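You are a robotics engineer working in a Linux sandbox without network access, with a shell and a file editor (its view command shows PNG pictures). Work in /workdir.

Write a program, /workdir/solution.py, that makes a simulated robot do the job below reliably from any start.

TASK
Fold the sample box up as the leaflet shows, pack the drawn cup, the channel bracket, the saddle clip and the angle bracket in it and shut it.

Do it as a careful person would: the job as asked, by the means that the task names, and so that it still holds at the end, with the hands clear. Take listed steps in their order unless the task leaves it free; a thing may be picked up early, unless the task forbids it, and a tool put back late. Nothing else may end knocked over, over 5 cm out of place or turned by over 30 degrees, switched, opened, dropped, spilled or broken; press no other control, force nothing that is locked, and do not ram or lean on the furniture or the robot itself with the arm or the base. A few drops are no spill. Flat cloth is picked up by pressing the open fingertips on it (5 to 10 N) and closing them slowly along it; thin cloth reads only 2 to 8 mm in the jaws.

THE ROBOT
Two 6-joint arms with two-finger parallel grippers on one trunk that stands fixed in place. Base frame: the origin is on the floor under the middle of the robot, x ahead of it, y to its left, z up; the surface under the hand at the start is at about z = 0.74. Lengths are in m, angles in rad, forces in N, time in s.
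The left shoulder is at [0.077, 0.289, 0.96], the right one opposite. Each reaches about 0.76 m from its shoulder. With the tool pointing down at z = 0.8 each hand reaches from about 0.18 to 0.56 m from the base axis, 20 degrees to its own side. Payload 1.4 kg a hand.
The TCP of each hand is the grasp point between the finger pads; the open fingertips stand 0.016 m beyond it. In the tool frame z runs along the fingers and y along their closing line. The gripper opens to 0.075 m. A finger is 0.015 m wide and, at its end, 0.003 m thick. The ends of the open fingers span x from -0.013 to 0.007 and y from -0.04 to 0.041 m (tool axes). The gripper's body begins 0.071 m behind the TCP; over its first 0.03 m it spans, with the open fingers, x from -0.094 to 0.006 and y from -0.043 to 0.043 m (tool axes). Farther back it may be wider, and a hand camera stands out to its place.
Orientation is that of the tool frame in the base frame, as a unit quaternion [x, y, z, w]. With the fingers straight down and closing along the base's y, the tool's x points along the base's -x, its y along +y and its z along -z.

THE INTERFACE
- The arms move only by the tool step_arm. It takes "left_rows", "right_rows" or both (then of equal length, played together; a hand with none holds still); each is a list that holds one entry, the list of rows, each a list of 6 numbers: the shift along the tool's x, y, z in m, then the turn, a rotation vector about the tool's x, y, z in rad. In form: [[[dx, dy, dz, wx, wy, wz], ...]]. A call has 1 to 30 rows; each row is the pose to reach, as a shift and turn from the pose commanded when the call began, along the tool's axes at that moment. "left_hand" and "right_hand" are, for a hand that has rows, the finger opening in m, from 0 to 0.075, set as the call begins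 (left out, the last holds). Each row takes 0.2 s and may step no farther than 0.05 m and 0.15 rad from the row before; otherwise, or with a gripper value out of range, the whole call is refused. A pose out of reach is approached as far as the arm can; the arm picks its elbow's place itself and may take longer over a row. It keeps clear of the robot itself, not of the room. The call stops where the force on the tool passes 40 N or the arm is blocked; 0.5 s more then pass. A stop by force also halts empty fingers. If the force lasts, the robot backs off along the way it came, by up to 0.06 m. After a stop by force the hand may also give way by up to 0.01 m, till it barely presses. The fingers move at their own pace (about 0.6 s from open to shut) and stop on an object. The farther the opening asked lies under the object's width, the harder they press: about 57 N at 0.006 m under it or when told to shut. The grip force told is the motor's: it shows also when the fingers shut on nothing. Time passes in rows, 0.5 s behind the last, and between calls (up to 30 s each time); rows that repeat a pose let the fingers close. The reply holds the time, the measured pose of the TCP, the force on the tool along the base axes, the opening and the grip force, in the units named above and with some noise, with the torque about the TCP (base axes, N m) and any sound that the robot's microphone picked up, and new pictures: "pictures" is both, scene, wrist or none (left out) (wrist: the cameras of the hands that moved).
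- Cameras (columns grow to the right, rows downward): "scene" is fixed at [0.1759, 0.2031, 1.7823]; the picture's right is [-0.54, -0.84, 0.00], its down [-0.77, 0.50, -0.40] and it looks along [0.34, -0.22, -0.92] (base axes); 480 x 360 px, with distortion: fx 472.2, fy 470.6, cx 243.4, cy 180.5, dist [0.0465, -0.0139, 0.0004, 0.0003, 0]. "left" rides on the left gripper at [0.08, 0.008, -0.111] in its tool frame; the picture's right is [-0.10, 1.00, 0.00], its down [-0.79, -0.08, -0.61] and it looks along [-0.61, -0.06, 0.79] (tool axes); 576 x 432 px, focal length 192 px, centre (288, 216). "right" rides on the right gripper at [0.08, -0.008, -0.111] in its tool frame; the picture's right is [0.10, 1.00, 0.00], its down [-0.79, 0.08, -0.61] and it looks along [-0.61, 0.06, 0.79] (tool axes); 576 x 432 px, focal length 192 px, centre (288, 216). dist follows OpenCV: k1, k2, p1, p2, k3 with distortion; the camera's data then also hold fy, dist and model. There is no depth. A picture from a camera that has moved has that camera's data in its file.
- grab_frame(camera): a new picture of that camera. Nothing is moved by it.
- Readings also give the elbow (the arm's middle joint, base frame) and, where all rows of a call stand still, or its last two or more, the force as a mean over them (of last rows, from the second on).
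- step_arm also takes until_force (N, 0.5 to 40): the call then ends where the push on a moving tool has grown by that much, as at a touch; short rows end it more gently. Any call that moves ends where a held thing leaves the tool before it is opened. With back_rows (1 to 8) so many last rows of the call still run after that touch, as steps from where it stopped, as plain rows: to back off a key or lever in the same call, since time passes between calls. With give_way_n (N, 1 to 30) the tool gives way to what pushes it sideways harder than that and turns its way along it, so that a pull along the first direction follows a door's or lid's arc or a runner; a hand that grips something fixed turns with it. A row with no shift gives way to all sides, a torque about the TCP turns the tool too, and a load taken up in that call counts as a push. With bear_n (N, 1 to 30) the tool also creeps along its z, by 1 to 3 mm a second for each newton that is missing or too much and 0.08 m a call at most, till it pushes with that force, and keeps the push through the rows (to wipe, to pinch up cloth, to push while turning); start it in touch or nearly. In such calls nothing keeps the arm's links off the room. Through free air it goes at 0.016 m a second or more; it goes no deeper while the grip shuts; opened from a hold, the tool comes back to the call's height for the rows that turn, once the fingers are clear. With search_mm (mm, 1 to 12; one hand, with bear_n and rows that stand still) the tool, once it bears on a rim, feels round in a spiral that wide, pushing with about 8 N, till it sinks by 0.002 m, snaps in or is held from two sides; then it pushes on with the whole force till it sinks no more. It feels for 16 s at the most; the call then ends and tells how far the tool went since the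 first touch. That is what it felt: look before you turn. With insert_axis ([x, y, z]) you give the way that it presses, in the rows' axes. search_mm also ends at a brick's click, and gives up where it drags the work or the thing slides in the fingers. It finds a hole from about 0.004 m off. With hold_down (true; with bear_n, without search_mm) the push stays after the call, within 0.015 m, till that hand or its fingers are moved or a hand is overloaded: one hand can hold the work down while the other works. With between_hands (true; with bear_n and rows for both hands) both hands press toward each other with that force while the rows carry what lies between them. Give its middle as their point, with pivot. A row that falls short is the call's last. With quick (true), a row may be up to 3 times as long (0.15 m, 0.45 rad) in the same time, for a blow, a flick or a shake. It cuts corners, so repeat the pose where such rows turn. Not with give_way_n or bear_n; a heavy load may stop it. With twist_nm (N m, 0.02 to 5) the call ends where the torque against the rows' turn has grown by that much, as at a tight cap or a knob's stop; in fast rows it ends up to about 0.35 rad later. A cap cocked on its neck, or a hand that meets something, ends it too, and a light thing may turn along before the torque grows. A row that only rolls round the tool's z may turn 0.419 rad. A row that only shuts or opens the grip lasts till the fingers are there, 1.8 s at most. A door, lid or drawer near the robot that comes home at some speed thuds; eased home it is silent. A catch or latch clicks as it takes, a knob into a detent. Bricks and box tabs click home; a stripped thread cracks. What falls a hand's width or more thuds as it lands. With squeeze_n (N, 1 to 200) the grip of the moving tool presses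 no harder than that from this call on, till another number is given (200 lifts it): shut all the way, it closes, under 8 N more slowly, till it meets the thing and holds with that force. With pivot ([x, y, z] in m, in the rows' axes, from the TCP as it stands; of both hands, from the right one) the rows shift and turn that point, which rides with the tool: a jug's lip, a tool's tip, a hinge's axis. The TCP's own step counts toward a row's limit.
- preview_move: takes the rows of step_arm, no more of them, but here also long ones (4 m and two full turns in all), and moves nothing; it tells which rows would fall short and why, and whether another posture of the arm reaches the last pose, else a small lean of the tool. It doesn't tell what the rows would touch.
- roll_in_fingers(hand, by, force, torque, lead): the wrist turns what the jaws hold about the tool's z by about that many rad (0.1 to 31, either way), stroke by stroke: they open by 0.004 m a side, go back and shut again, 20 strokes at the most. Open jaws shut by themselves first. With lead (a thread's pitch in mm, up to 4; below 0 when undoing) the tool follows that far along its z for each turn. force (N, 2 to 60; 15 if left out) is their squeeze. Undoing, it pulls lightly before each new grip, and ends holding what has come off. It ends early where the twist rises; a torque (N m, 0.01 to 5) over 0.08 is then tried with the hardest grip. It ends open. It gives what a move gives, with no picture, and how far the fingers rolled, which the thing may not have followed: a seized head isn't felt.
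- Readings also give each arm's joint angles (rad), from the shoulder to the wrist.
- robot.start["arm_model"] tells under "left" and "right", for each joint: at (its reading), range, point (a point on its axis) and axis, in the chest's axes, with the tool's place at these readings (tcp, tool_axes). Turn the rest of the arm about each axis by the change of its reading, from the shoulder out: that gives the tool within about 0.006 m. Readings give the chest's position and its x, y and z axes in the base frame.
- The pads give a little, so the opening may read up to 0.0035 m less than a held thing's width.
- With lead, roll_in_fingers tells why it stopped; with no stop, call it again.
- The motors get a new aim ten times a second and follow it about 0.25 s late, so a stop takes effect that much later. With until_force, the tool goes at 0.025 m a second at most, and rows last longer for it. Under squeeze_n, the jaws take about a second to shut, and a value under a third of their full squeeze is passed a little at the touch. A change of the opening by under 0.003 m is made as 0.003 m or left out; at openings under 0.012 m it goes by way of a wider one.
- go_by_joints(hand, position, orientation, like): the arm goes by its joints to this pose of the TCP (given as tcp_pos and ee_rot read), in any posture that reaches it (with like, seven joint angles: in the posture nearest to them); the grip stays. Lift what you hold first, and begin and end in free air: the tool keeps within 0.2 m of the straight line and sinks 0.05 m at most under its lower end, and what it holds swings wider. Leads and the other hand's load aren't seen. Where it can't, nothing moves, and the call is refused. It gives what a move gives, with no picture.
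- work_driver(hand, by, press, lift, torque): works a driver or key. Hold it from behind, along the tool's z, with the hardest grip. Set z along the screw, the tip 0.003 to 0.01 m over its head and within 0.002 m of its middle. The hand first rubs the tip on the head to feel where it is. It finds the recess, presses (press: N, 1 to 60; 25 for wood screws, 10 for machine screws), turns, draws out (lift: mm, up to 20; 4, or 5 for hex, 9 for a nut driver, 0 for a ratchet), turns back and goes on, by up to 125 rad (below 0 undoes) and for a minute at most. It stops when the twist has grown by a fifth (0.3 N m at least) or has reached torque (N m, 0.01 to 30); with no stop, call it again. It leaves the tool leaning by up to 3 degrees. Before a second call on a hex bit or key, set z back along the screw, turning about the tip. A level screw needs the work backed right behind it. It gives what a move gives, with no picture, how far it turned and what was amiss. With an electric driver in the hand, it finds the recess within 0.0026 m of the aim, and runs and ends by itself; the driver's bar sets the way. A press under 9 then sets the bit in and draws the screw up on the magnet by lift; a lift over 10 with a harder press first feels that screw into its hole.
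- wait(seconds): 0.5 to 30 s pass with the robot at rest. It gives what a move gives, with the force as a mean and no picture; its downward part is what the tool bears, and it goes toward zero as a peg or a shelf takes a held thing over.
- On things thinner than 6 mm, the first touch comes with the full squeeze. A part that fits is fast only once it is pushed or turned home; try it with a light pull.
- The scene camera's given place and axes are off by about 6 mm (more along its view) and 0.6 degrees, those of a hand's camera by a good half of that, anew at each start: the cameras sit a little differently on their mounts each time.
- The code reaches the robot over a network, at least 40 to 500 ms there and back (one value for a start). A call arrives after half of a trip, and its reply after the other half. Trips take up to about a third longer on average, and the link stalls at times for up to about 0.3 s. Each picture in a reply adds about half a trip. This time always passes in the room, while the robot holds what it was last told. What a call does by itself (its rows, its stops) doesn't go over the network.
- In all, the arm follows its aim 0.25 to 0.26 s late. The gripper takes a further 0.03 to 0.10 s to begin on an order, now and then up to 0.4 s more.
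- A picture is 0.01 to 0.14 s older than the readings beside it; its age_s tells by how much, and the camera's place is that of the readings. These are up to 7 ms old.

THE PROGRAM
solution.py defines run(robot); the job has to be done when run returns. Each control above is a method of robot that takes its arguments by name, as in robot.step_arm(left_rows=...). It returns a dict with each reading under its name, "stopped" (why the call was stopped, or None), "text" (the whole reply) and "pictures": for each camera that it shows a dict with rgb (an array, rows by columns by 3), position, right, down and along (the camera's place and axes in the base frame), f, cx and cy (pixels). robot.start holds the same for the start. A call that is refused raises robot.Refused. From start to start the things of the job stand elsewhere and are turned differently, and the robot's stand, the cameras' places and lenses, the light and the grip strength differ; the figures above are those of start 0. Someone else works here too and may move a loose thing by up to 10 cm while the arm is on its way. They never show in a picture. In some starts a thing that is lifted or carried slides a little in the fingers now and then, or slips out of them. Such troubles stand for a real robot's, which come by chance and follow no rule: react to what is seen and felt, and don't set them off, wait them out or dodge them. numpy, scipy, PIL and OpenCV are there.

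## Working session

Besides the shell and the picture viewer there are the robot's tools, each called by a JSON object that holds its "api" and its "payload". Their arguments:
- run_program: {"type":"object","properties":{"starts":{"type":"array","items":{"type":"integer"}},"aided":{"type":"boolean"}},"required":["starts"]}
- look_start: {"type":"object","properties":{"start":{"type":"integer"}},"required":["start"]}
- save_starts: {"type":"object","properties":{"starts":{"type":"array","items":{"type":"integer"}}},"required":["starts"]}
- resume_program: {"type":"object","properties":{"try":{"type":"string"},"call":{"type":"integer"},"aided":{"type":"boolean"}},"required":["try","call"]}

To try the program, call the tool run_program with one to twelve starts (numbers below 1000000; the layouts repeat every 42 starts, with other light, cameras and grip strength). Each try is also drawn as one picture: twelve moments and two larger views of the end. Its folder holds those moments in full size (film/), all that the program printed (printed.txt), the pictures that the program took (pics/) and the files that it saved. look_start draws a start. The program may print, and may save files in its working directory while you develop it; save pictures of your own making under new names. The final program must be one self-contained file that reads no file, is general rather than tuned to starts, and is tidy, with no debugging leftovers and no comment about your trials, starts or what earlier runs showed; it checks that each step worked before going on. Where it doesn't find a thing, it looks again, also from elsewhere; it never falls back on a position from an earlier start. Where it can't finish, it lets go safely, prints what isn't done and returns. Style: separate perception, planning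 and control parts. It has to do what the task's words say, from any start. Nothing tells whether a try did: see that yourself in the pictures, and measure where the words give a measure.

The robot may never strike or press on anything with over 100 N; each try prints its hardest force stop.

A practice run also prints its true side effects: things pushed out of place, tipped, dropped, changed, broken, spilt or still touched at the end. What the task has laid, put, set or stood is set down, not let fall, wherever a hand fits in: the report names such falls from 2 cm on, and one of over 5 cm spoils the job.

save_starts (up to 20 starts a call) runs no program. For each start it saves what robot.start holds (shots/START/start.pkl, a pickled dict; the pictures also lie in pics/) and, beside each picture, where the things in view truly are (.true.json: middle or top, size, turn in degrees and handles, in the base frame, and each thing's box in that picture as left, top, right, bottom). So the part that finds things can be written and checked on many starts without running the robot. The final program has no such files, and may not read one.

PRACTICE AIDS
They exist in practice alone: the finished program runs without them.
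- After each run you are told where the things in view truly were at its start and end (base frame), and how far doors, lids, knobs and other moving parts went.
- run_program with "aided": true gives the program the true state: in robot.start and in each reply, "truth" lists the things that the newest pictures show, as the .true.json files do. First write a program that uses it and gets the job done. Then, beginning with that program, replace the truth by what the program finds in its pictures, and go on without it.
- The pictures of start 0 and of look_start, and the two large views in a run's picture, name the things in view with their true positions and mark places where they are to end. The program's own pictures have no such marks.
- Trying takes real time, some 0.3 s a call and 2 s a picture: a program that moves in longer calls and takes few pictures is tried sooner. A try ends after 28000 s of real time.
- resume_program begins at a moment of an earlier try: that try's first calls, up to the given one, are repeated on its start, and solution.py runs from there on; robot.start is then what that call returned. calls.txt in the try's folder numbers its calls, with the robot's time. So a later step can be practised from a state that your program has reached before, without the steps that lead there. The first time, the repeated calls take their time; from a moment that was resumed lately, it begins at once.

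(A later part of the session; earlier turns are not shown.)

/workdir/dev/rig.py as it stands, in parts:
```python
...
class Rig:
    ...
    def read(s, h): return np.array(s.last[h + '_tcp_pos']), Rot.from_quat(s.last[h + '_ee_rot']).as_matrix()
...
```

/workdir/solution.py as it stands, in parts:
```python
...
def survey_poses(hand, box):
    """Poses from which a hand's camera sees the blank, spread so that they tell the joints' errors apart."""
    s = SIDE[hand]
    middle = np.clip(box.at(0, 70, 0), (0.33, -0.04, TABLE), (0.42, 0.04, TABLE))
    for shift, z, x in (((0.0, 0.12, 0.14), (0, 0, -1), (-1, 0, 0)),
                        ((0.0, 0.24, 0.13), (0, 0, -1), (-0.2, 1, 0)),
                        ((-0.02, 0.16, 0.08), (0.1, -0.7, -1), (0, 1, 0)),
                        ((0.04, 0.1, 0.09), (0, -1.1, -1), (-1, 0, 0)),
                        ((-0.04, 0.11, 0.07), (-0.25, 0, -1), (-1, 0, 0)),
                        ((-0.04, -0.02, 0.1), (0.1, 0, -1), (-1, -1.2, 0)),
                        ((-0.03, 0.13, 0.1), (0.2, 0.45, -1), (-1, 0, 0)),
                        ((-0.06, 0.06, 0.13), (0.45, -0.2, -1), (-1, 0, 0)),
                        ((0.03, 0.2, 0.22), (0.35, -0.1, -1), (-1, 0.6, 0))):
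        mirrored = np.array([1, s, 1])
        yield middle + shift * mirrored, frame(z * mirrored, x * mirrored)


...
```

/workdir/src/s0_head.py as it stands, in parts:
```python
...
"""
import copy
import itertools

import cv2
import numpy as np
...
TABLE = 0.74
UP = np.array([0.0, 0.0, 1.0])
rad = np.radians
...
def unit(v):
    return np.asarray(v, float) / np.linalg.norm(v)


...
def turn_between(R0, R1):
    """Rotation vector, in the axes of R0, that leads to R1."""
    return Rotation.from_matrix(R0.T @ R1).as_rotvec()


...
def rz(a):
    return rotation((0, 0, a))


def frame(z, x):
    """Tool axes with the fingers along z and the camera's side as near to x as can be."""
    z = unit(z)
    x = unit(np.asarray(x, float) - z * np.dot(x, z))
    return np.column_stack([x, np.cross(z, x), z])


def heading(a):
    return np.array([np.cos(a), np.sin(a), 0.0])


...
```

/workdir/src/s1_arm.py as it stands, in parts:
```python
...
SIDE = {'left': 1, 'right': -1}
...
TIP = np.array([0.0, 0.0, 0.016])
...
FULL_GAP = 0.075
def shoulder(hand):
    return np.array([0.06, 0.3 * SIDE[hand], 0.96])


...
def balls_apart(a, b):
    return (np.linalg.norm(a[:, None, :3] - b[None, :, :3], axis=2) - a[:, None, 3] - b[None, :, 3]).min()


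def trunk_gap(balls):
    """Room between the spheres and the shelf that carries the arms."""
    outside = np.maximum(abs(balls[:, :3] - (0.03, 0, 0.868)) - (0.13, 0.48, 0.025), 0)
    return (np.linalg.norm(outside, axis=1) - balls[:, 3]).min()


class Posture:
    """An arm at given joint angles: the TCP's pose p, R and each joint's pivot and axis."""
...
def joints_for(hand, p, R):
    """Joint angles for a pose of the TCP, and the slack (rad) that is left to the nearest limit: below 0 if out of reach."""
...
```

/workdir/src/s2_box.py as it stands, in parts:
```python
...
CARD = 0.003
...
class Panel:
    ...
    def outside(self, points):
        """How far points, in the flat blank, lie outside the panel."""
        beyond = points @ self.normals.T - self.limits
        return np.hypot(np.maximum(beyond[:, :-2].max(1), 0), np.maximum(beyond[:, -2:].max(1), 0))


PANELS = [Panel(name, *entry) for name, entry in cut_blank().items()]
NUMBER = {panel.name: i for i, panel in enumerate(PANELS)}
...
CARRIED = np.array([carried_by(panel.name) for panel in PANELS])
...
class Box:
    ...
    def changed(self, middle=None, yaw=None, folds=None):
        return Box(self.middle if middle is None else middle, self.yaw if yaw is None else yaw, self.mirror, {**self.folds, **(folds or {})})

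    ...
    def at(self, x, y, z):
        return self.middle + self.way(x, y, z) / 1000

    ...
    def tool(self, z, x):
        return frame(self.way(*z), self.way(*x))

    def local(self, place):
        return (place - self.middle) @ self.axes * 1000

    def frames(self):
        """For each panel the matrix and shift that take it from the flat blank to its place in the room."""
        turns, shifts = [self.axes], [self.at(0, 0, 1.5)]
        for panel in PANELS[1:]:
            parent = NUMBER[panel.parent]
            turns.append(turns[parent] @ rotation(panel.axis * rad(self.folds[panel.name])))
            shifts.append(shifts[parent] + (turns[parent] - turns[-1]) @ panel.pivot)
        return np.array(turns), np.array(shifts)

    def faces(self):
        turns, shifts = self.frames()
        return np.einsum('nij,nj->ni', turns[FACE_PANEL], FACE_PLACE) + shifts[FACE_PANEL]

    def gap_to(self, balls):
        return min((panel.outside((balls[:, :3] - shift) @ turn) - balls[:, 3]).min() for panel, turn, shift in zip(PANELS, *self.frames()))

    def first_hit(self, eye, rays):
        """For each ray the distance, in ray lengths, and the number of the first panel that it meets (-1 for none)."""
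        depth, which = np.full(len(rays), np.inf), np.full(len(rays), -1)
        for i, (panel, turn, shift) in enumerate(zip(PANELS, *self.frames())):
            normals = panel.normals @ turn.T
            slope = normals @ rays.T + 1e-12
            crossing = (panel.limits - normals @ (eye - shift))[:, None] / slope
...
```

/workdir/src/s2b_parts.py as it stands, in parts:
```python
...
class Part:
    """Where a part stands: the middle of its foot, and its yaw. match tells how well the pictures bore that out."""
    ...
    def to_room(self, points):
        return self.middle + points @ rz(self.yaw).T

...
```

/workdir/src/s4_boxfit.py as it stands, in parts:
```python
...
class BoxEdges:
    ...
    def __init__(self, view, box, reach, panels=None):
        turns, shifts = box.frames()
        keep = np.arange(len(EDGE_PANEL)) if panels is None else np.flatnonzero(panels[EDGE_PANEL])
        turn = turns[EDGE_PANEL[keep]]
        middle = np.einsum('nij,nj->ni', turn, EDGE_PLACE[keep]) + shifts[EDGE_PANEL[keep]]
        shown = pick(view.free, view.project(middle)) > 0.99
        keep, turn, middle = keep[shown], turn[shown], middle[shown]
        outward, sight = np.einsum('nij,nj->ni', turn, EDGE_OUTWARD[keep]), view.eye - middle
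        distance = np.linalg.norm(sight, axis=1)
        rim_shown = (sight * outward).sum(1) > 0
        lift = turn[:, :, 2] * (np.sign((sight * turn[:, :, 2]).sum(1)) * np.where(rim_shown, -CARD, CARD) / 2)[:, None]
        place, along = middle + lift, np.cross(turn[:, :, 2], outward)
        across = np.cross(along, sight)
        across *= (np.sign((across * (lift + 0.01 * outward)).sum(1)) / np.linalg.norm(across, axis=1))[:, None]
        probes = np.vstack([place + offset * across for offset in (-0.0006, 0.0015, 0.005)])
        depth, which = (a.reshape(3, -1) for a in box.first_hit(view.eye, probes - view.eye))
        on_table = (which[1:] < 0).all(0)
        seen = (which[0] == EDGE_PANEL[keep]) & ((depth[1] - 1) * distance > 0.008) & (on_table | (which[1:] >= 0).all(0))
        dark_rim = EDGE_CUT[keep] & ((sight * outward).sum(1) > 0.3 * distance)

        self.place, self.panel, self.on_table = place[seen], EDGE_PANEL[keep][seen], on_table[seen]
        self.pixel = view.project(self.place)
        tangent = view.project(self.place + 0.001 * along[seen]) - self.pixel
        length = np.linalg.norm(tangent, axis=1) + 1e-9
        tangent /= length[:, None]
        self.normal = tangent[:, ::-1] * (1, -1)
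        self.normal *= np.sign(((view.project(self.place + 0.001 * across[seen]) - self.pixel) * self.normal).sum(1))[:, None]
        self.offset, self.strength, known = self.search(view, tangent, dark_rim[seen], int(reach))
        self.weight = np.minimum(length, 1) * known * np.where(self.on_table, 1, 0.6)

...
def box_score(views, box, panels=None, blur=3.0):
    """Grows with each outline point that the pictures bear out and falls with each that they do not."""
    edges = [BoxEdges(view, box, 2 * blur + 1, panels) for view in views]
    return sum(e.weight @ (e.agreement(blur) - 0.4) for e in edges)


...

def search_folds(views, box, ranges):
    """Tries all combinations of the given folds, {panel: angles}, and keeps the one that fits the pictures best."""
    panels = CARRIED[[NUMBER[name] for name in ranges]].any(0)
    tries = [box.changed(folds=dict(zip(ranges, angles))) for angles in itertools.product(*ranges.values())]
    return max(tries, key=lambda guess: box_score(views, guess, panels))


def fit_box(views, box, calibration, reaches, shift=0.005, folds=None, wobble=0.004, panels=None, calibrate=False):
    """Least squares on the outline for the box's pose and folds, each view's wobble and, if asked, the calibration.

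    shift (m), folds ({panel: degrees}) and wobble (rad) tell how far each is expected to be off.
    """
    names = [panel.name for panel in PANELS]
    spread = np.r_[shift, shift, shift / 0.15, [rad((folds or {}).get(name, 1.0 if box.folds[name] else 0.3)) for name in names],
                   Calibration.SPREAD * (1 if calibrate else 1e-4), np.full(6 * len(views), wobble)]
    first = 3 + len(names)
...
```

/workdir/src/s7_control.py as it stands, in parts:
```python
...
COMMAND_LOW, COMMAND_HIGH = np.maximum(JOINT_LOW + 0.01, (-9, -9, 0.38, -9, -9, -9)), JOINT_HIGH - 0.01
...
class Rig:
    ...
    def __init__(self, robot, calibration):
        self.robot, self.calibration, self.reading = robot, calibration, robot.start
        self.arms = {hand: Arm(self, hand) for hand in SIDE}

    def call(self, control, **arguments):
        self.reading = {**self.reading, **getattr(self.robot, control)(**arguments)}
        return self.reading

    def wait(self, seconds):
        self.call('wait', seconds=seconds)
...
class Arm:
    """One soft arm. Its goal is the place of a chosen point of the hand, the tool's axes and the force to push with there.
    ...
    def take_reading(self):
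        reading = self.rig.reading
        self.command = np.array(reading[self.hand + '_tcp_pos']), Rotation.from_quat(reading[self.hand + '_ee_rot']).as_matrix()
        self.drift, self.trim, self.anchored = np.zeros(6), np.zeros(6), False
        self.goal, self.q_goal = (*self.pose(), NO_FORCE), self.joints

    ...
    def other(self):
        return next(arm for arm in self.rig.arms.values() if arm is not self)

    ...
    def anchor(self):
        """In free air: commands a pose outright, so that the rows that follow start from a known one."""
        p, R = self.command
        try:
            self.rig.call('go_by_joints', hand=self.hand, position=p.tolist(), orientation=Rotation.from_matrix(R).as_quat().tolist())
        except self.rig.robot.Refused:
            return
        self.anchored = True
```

```bash
cd /workdir; python3 - <<'E'
p='src/s0_head.py'; s=open(p).read()
s=s.replace("import copy\nimport itertools\n","import itertools\nfrom functools import cached_property\n")
open(p,'w').write(s)

p='src/s2_box.py'; s=open(p).read()
s=s.replace('''    def frames(self):
''','''    @cached_property
    def frames(self):
''').replace('self.frames()','self.frames')
s=s.replace('''    def gap_to(self, balls):
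        return min((panel.outside((balls[:, :3] - shift) @ turn) - balls[:, 3]).min() for panel, turn, shift in zip(PANELS, *self.frames))
''','''    def gap_to(self, balls):
        """The room between spheres and the panels round the base."""
        gaps = [(panel.outside((balls[:, :3] - shift) @ turn) - balls[:, 3]).min() for panel, turn, shift in zip(PANELS, *self.frames)]
        return min(gaps[1:])

    def holds(self, part):
        x, y, _ = self.local(part.middle)
        return abs(x) < 80 and abs(y) < 75 and self.folds['front'] > 70
''')
open(p,'w').write(s)

p='src/s4_boxfit.py'; s=open(p).read()
s=s.replace('box.frames()','box.frames')
a=s.index('def search_folds'); b=s.index('def fit_box')
s=s[:a]+'''def search_folds(views, box, ranges):
    """Tries all combinations of the given folds and keeps the one that fits best. ranges: {panels that fold alike: angles}."""
    panels = CARRIED[[NUMBER[name] for names in ranges for name in names]].any(0)
    tries = [box.changed(folds={name: angle for names, angle in zip(ranges, angles) for name in names}) for angles in itertools.product(*ranges.values())]
    return max(tries, key=lambda guess: box_score(views, guess, panels))


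'''+s[b:]
s=s.rstrip('\n')+'''


def track_box(views, box, calibration, searches):
    """Follows the box from where it was last seen: its pose by the panels that stayed, then the folds that are searched for, then all."""
    loose = {name: 6.0 for ranges in searches for names in ranges for name in names}
    for view in views:
        view.wobble = np.zeros(6)
    box = fit_box(views, box, calibration, (10, 6, 4), wobble=0.002, panels=~CARRIED[[NUMBER[name] for name in loose]].any(0))
    for ranges in searches:
        box = search_folds(views, box, ranges)
    return fit_box(views, box, calibration, (5, 3, 3), shift=0.003, folds={**{name: 3.0 for name in NUMBER if box.folds[name]}, **loose}, wobble=0.003)


'''
open(p,'w').write(s)

p='src/s7_control.py'; s=open(p).read()
s=s.replace('''        self.arms = {hand: Arm(self, hand) for hand in SIDE}
''','''        self.arms, self.clicks = {hand: Arm(self, hand) for hand in SIDE}, 0
''')
s=s.replace('''        return self.reading

    def wait''','''        self.clicks += any(line.startswith('heard') and 'click' in line for line in self.reading['text'].splitlines())
        return self.reading

    def wait''')
s=s.replace("self.drift, self.trim, self.anchored = np.zeros(6), np.zeros(6), False","self.drift, self.trim = np.zeros(6), np.zeros(6)")
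s=s.replace('''        except self.rig.robot.Refused:
            return
        self.anchored = True
''','''        except self.rig.robot.Refused:
            pass
''')
open(p,'w').write(s)
E
grep -h -m2 -i "click" runs/029_start40/printed.txt; python3 - <<'E'
import pickle
log,_=pickle.load(open('/workdir/runs/029_start40/log.pkl','rb'))
for n,k,r in log:
    if 'click' in r['text']: print([x for x in r if x not in('pictures','truth')]); print([l for l in r['text'].split('\n') if 'click' in l]); break
E
cat > src/s8_plan.py <<'E'
# ======================================================================================== planning: paths

class Room:
    """All that is known to stand on the table."""

    def __init__(self):
        self.table, self.box, self.parts = None, None, {}

    def move_box(self, box):
        """Takes the box's new state; what it holds goes with it."""
        for name, part in self.parts.items():
            if self.box.holds(part):
                self.parts[name] = Part(name, box.at(*self.box.local(part.middle)), part.yaw + box.yaw - self.box.yaw, part.match)
        self.box = box

    def on_floor(self, place):
        """The place on the table, or on the card where that lies flat."""
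        depth = self.box.first_hit(np.r_[place[:2], TABLE + 0.008], -UP[None])[0][0]
        return np.r_[place[:2], TABLE + CARD * (depth < 1)]

    def gap_to(self, balls, without=None):
        """The room round spheres. The fingertips' small ones may touch the table."""
        bottom = balls[:, 2] - balls[:, 3] - TABLE
        if self.table is None:
            return bottom.min() - PART_HEIGHT
        low = balls[bottom < max(0.26, bottom.min() + 0.01)]
        others = np.vstack([self.table.tall] + [part.balls() for name, part in self.parts.items() if name != without])
        return min(bottom[balls[:, 3] > 0.0085].min(), self.box.gap_to(low), balls_apart(low, others))


def rest_pose(hand):
    return np.array([0.3, 0.42 * SIDE[hand], TABLE + 0.17]), frame((0.25, 0, -1), (-1, 0, 0))


def survey_poses(hand, box):
    """Poses from which a hand's camera sees the blank, spread so that they tell the joints' errors apart."""
    middle, mirrored = np.clip(box.at(0, 70, 0), (0.33, -0.04, TABLE), (0.42, 0.04, TABLE)), np.array([1, SIDE[hand], 1])
    for shift, z, x in (((0.0, 0.12, 0.14), (0, 0, -1), (-1, 0, 0)),
                        ((0.0, 0.24, 0.13), (0, 0, -1), (-0.2, 1, 0)),
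                        ((-0.02, 0.16, 0.08), (0.1, -0.7, -1), (0, 1, 0)),
                        ((0.04, 0.1, 0.09), (0, -1.1, -1), (-1, 0, 0)),
                        ((-0.04, 0.11, 0.07), (-0.25, 0, -1), (-1, 0, 0)),
                        ((-0.04, -0.02, 0.1), (0.1, 0, -1), (-1, -1.2, 0)),
                        ((-0.03, 0.13, 0.1), (0.2, 0.45, -1), (-1, 0, 0)),
                        ((-0.06, 0.06, 0.13), (0.45, -0.2, -1), (-1, 0, 0)),
                        ((0.03, 0.2, 0.22), (0.35, -0.1, -1), (-1, 0.6, 0))):
        yield middle + shift * mirrored, frame(z * mirrored, x * mirrored)


def viewpoints(hand, place):
    """Poses from which a hand's camera sees a place on the table, each from another side."""
    out = (place - shoulder(hand)) * (1, 1, 0)
    spot = place - unit(out) * max(0.03, np.linalg.norm(out) - 0.46)
    for turn in (0, 0.9, -0.9):
        yield np.r_[spot[:2], TABLE + 0.09], frame(0.3 * unit(out) - UP, -rz(turn) @ out)


def clearance(arm, p, R, room, gap, load=None, without=None):
    """The room that is left round an arm in a pose, beyond what the other arm and the trunk need. load: spheres in the tool's axes."""
    posture = Posture(arm.hand, np.clip(joints_for(arm.hand, p - R @ arm.point, R)[0], COMMAND_LOW, COMMAND_HIGH))
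    balls = posture.balls(gap)
    if load is not None:
        balls = np.vstack([balls, np.c_[posture.p + load[:, :3] @ posture.R.T, load[:, 3]]])
    return min(room.gap_to(balls, without), balls_apart(balls, arm.other.balls()) - 0.015, trunk_gap(balls) - 0.005)


def route(arm, p, R, room, gap, load=None):
    """Waypoints that go over to p while the joints turn evenly, no higher than what is in the way demands."""
    p0, R0, _ = arm.goal
    q0, q1 = (joints_for(arm.hand, place - axes @ arm.point, axes)[0] for place, axes in ((p0, R0), (p, R)))
    shares = np.linspace(0, 1, 2 + int(max(np.linalg.norm(p - p0) / 0.03, abs(q1 - q0).max() / 0.09)))
    turning = [R0] + [Posture(arm.hand, q0 + (q1 - q0) * share).R for share in shares[1:-1]] + [R]
    places, heights = p0 + (p - p0) * shares[:, None], []
    for place, axes in zip(places, turning):
        merits = {}
        for height in np.arange(max(place[2], TABLE + 0.026), max(place[2] + 0.01, TABLE + 0.27), 0.016):
            merits[height] = clearance(arm, np.r_[place[:2], height], axes, room, gap, load) - 0.02 * (height - place[2])
            if merits[height] > 0.012 - 0.02 * (height - place[2]):
                break
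        heights.append(max(merits, key=merits.get))
    raised = np.where(np.array(heights) > places[:, 2], heights, 0)
    raised = np.maximum(raised, np.maximum(np.r_[raised[1:], 0], np.r_[0, raised[:-1]]))
    raised = np.minimum(np.maximum.accumulate(raised), np.maximum.accumulate(raised[::-1])[::-1])
    places[:, 2] = np.maximum(places[:, 2], raised)
    return [*zip(places, turning), (p, R)]


# ======================================================================================== planning: places for the box

def station(box, table, work):
    """Where the box should stand for a stage of the work: within both arms' reach, and with the table under it where they press."""
    x, y, overhang = {'far side': (0.385, -0.05, 0.055), 'walls': (0.385, -0.05, 0.008), 'lid': (0.395, -0.15, 0.008), 'shut': (0.385, -0.02, 0.03)}[work]
    place = np.array([x, y * box.mirror, TABLE])
    place[0] += max(0, 0.087 - overhang - table.inset(place))
    return box.changed(place, 0.0)


def swept_area(box, goals):
    """Points of the table that the card covers on its way to these places, one after the other."""
    points = []
    for goal in goals:
        points += [goal.changed(box.middle + (goal.middle - box.middle) * k, box.yaw + (goal.yaw - box.yaw) * k).faces()[::3] for k in np.linspace(0, 1, 6)]
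        box = goal
    return np.vstack(points)[:, :2]


def plan_drag(arms, room, goal):
    """The arm, and its poses at both ends, that can best push the box to its goal with open fingertips pressed on the flat card."""
    box, best = room.box, (-np.inf, None)
    spots = [(x, y) for x in (0, -35, 35) for y in (0, -25, 25)] + [(0, 205), (-35, 205), (35, 205)] * int(box.folds['near wing'] < 3)
    for arm, spot, turn, tilt in itertools.product(arms, spots, rad(np.arange(-90, 91, 30)), (0, 0.2, 0.45)):
        out = heading(turn)
        poses = [(end.at(*spot, 3), end.tool(tilt * out - UP, -out)) for end in (box, goal)]
        inset = min(room.table.inset(p + side * 0.038 * R[:, 1]) for p, R in poses for side in (-1, 1))
        merit = min(0.3, *(arm.slack(*pose) for pose in poses)) + 10 * min(inset - 0.025, 0) - 0.1 * tilt - 0.03 * abs(turn) - 0.0005 * np.hypot(*spot)
        if merit > best[0]:
            merit += 20 * min(clearance(arm, poses[0][0] + 0.012 * UP, poses[0][1], room, FULL_GAP) - 0.008, 0)
        if merit > best[0]:
            best = (merit, (arm, *poses))
    return best[1]


# ======================================================================================== planning: grips on the parts

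class Grip:
    """A hand's hold on a part. Closing jaws may turn the part by twist; part tells how it stands then."""

    def __init__(self, arm, part, point, angle, width, tilt, twist):
        self.arm, self.width = arm, width
        self.part = Part(part.name, part.to_room(point) - rz(part.yaw + twist) @ point, part.yaw + twist)
        out = heading(angle + np.pi / 2)
        self.place = point + out * 0.006 * np.tan(tilt) + UP * (0.0045 + 0.005 * abs(np.sin(tilt)))
        self.axes = frame(out * np.tan(tilt) - UP, -out)
        self.gap = min(FULL_GAP, width + 0.024 + 0.045 * abs(twist))
        self.effort = 0.25 * abs(tilt) + 0.5 * abs(twist)

    def pose(self, part, height=0.0):
        return part.to_room(self.place) + height * UP, rz(part.yaw) @ self.axes

    def load(self):
        """The part as spheres in the tool's axes."""
        p, R = self.pose(self.part)
        return np.c_[(self.part.balls()[:, :3] - p) @ R + TIP, self.part.balls()[:, 3]]


def grips_on(part, arms, room):
    """The grips that an arm reaches without touching anything else, the easiest first."""
    grips = []
    for arm, (rank, (point, angle, width)) in itertools.product(arms, enumerate(part.shape.grips)):
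        round_part = part.shape.period < 1
        for flip, tilt, twist in itertools.product((0, np.pi), rad([0, -14, 12, 24, 33, 40, 45]), rad([0] if round_part else [0, -15, 15, -30, 30])):
            grip = Grip(arm, part, point, angle + flip, width, tilt, twist)
            p, R = grip.pose(grip.part)
            slack = min(arm.slack(p, R), arm.slack(p + 0.025 * UP, R))
            grip.effort += (0.06 * rank * (not round_part) - min(slack, 0.25) + 0.02 * np.linalg.norm(turn_between(arm.goal[1], R))
                            + 0.3 * np.linalg.norm(p - shoulder(arm.hand)))
            if slack > 0.02:
                grips.append(grip)
    for least in (0.009, 0.003):
        for grip in sorted(grips, key=lambda grip: grip.effort)[:120]:
            if clearance(grip.arm, *grip.pose(grip.part), room, grip.gap, without=part.name) > least:
                yield grip


def best_place(grip, room, places):
    """Of some places, [(middle, bonus), ...], the one at which the grip sets the part down best, with the part turned to suit."""
    arm, best = grip.arm, (-np.inf, None)
    for (middle, bonus), turn in itertools.product(places, rad(np.arange(-180, 180, 15))):
        part = Part(grip.part.name, middle, grip.part.yaw + turn)
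        p, R = grip.pose(part)
        slack = min(arm.slack(p, R), arm.slack(p + 0.07 * UP, R) + 0.1)
        merit = bonus + min(slack, 0.25) - 0.02 * abs(turn) + 0.3
        if slack > 0.04 and merit > best[0]:
            room_left = clearance(arm, p, R, room, grip.width + 0.012, grip.load(), without=part.name)
            merit += 20 * min(room_left - 0.015, 0)
            if room_left > 0.003 and merit > best[0]:
                best = (merit, part)
    return best[1]


def plan_carry(part, arms, room, places_for):
    """A grip on the part and the part as that grip can set it down, or None. places_for gives the places that an arm may choose from."""
    for grip in itertools.islice(grips_on(part, arms, room), 12):
        target = best_place(grip, room, places_for(grip.arm))
        if target:
            return grip, target


def parking_places(arm, part, room, area):
    """Bare places within easy reach, beside the area that the box needs; the near and roomy ones first."""
    others = np.array([other.middle for other in room.parts.values() if other.name != part.name] + [2 * UP])
    places = []
    for x, y in itertools.product(np.arange(0.26, 0.52, 0.02), np.arange(0.24, 0.56, 0.02)):
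        place = np.array([x, y * SIDE[arm.hand], TABLE])
        spare = (room.table.inset(place) - 0.04, np.linalg.norm(area - place[:2], axis=1).min() - 0.06,
                 np.linalg.norm(others - place, axis=1).min() - 0.065, 0.45 - np.linalg.norm((place - shoulder(arm.hand))[:2]))
        if min(spare) > 0:
            places.append((place, 3 * np.minimum(spare, (0.05, 0.03, 0.035, 0.03)).sum() - 0.4 * np.linalg.norm(place - part.middle)))
    return sorted(places, key=lambda entry: -entry[1])[:10]


def packing_places(arm, part, room):
    """The box's free quarters, kept clear of where the wings and the flap come down; far ones on the arm's own side first."""
    box = room.box
    others = np.array([other.middle for other in room.parts.values() if other.name != part.name] + [2 * UP])
    places = [(box.at(x, y, 3), 0.002 * x + 0.004 * y * box.mirror * SIDE[arm.hand]) for x in (36, -36) for y in (-24, 35)]
    return [(place, bonus) for place, bonus in places if np.linalg.norm(others - place, axis=1).min() > 0.042]


E
```

```text
   > heard: click, click
['stopped', 'text', 'clock', 'left_tcp_pos', 'left_ee_rot', 'left_ft_force', 'left_mean force', 'left_torque', 'left_finger_gap', 'left_grasp_force', 'left_joint angles', 'left_elbow', 'right_tcp_pos', 'right_ee_rot', 'right_ft_force', 'right_mean force', 'right_torque', 'right_finger_gap', 'right_grasp_force', 'right_joint angles', 'right_elbow', "right joints allow a turn about the tool's z of", 'chest position', 'chest axes', 'heard']
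['heard: click, click']
```

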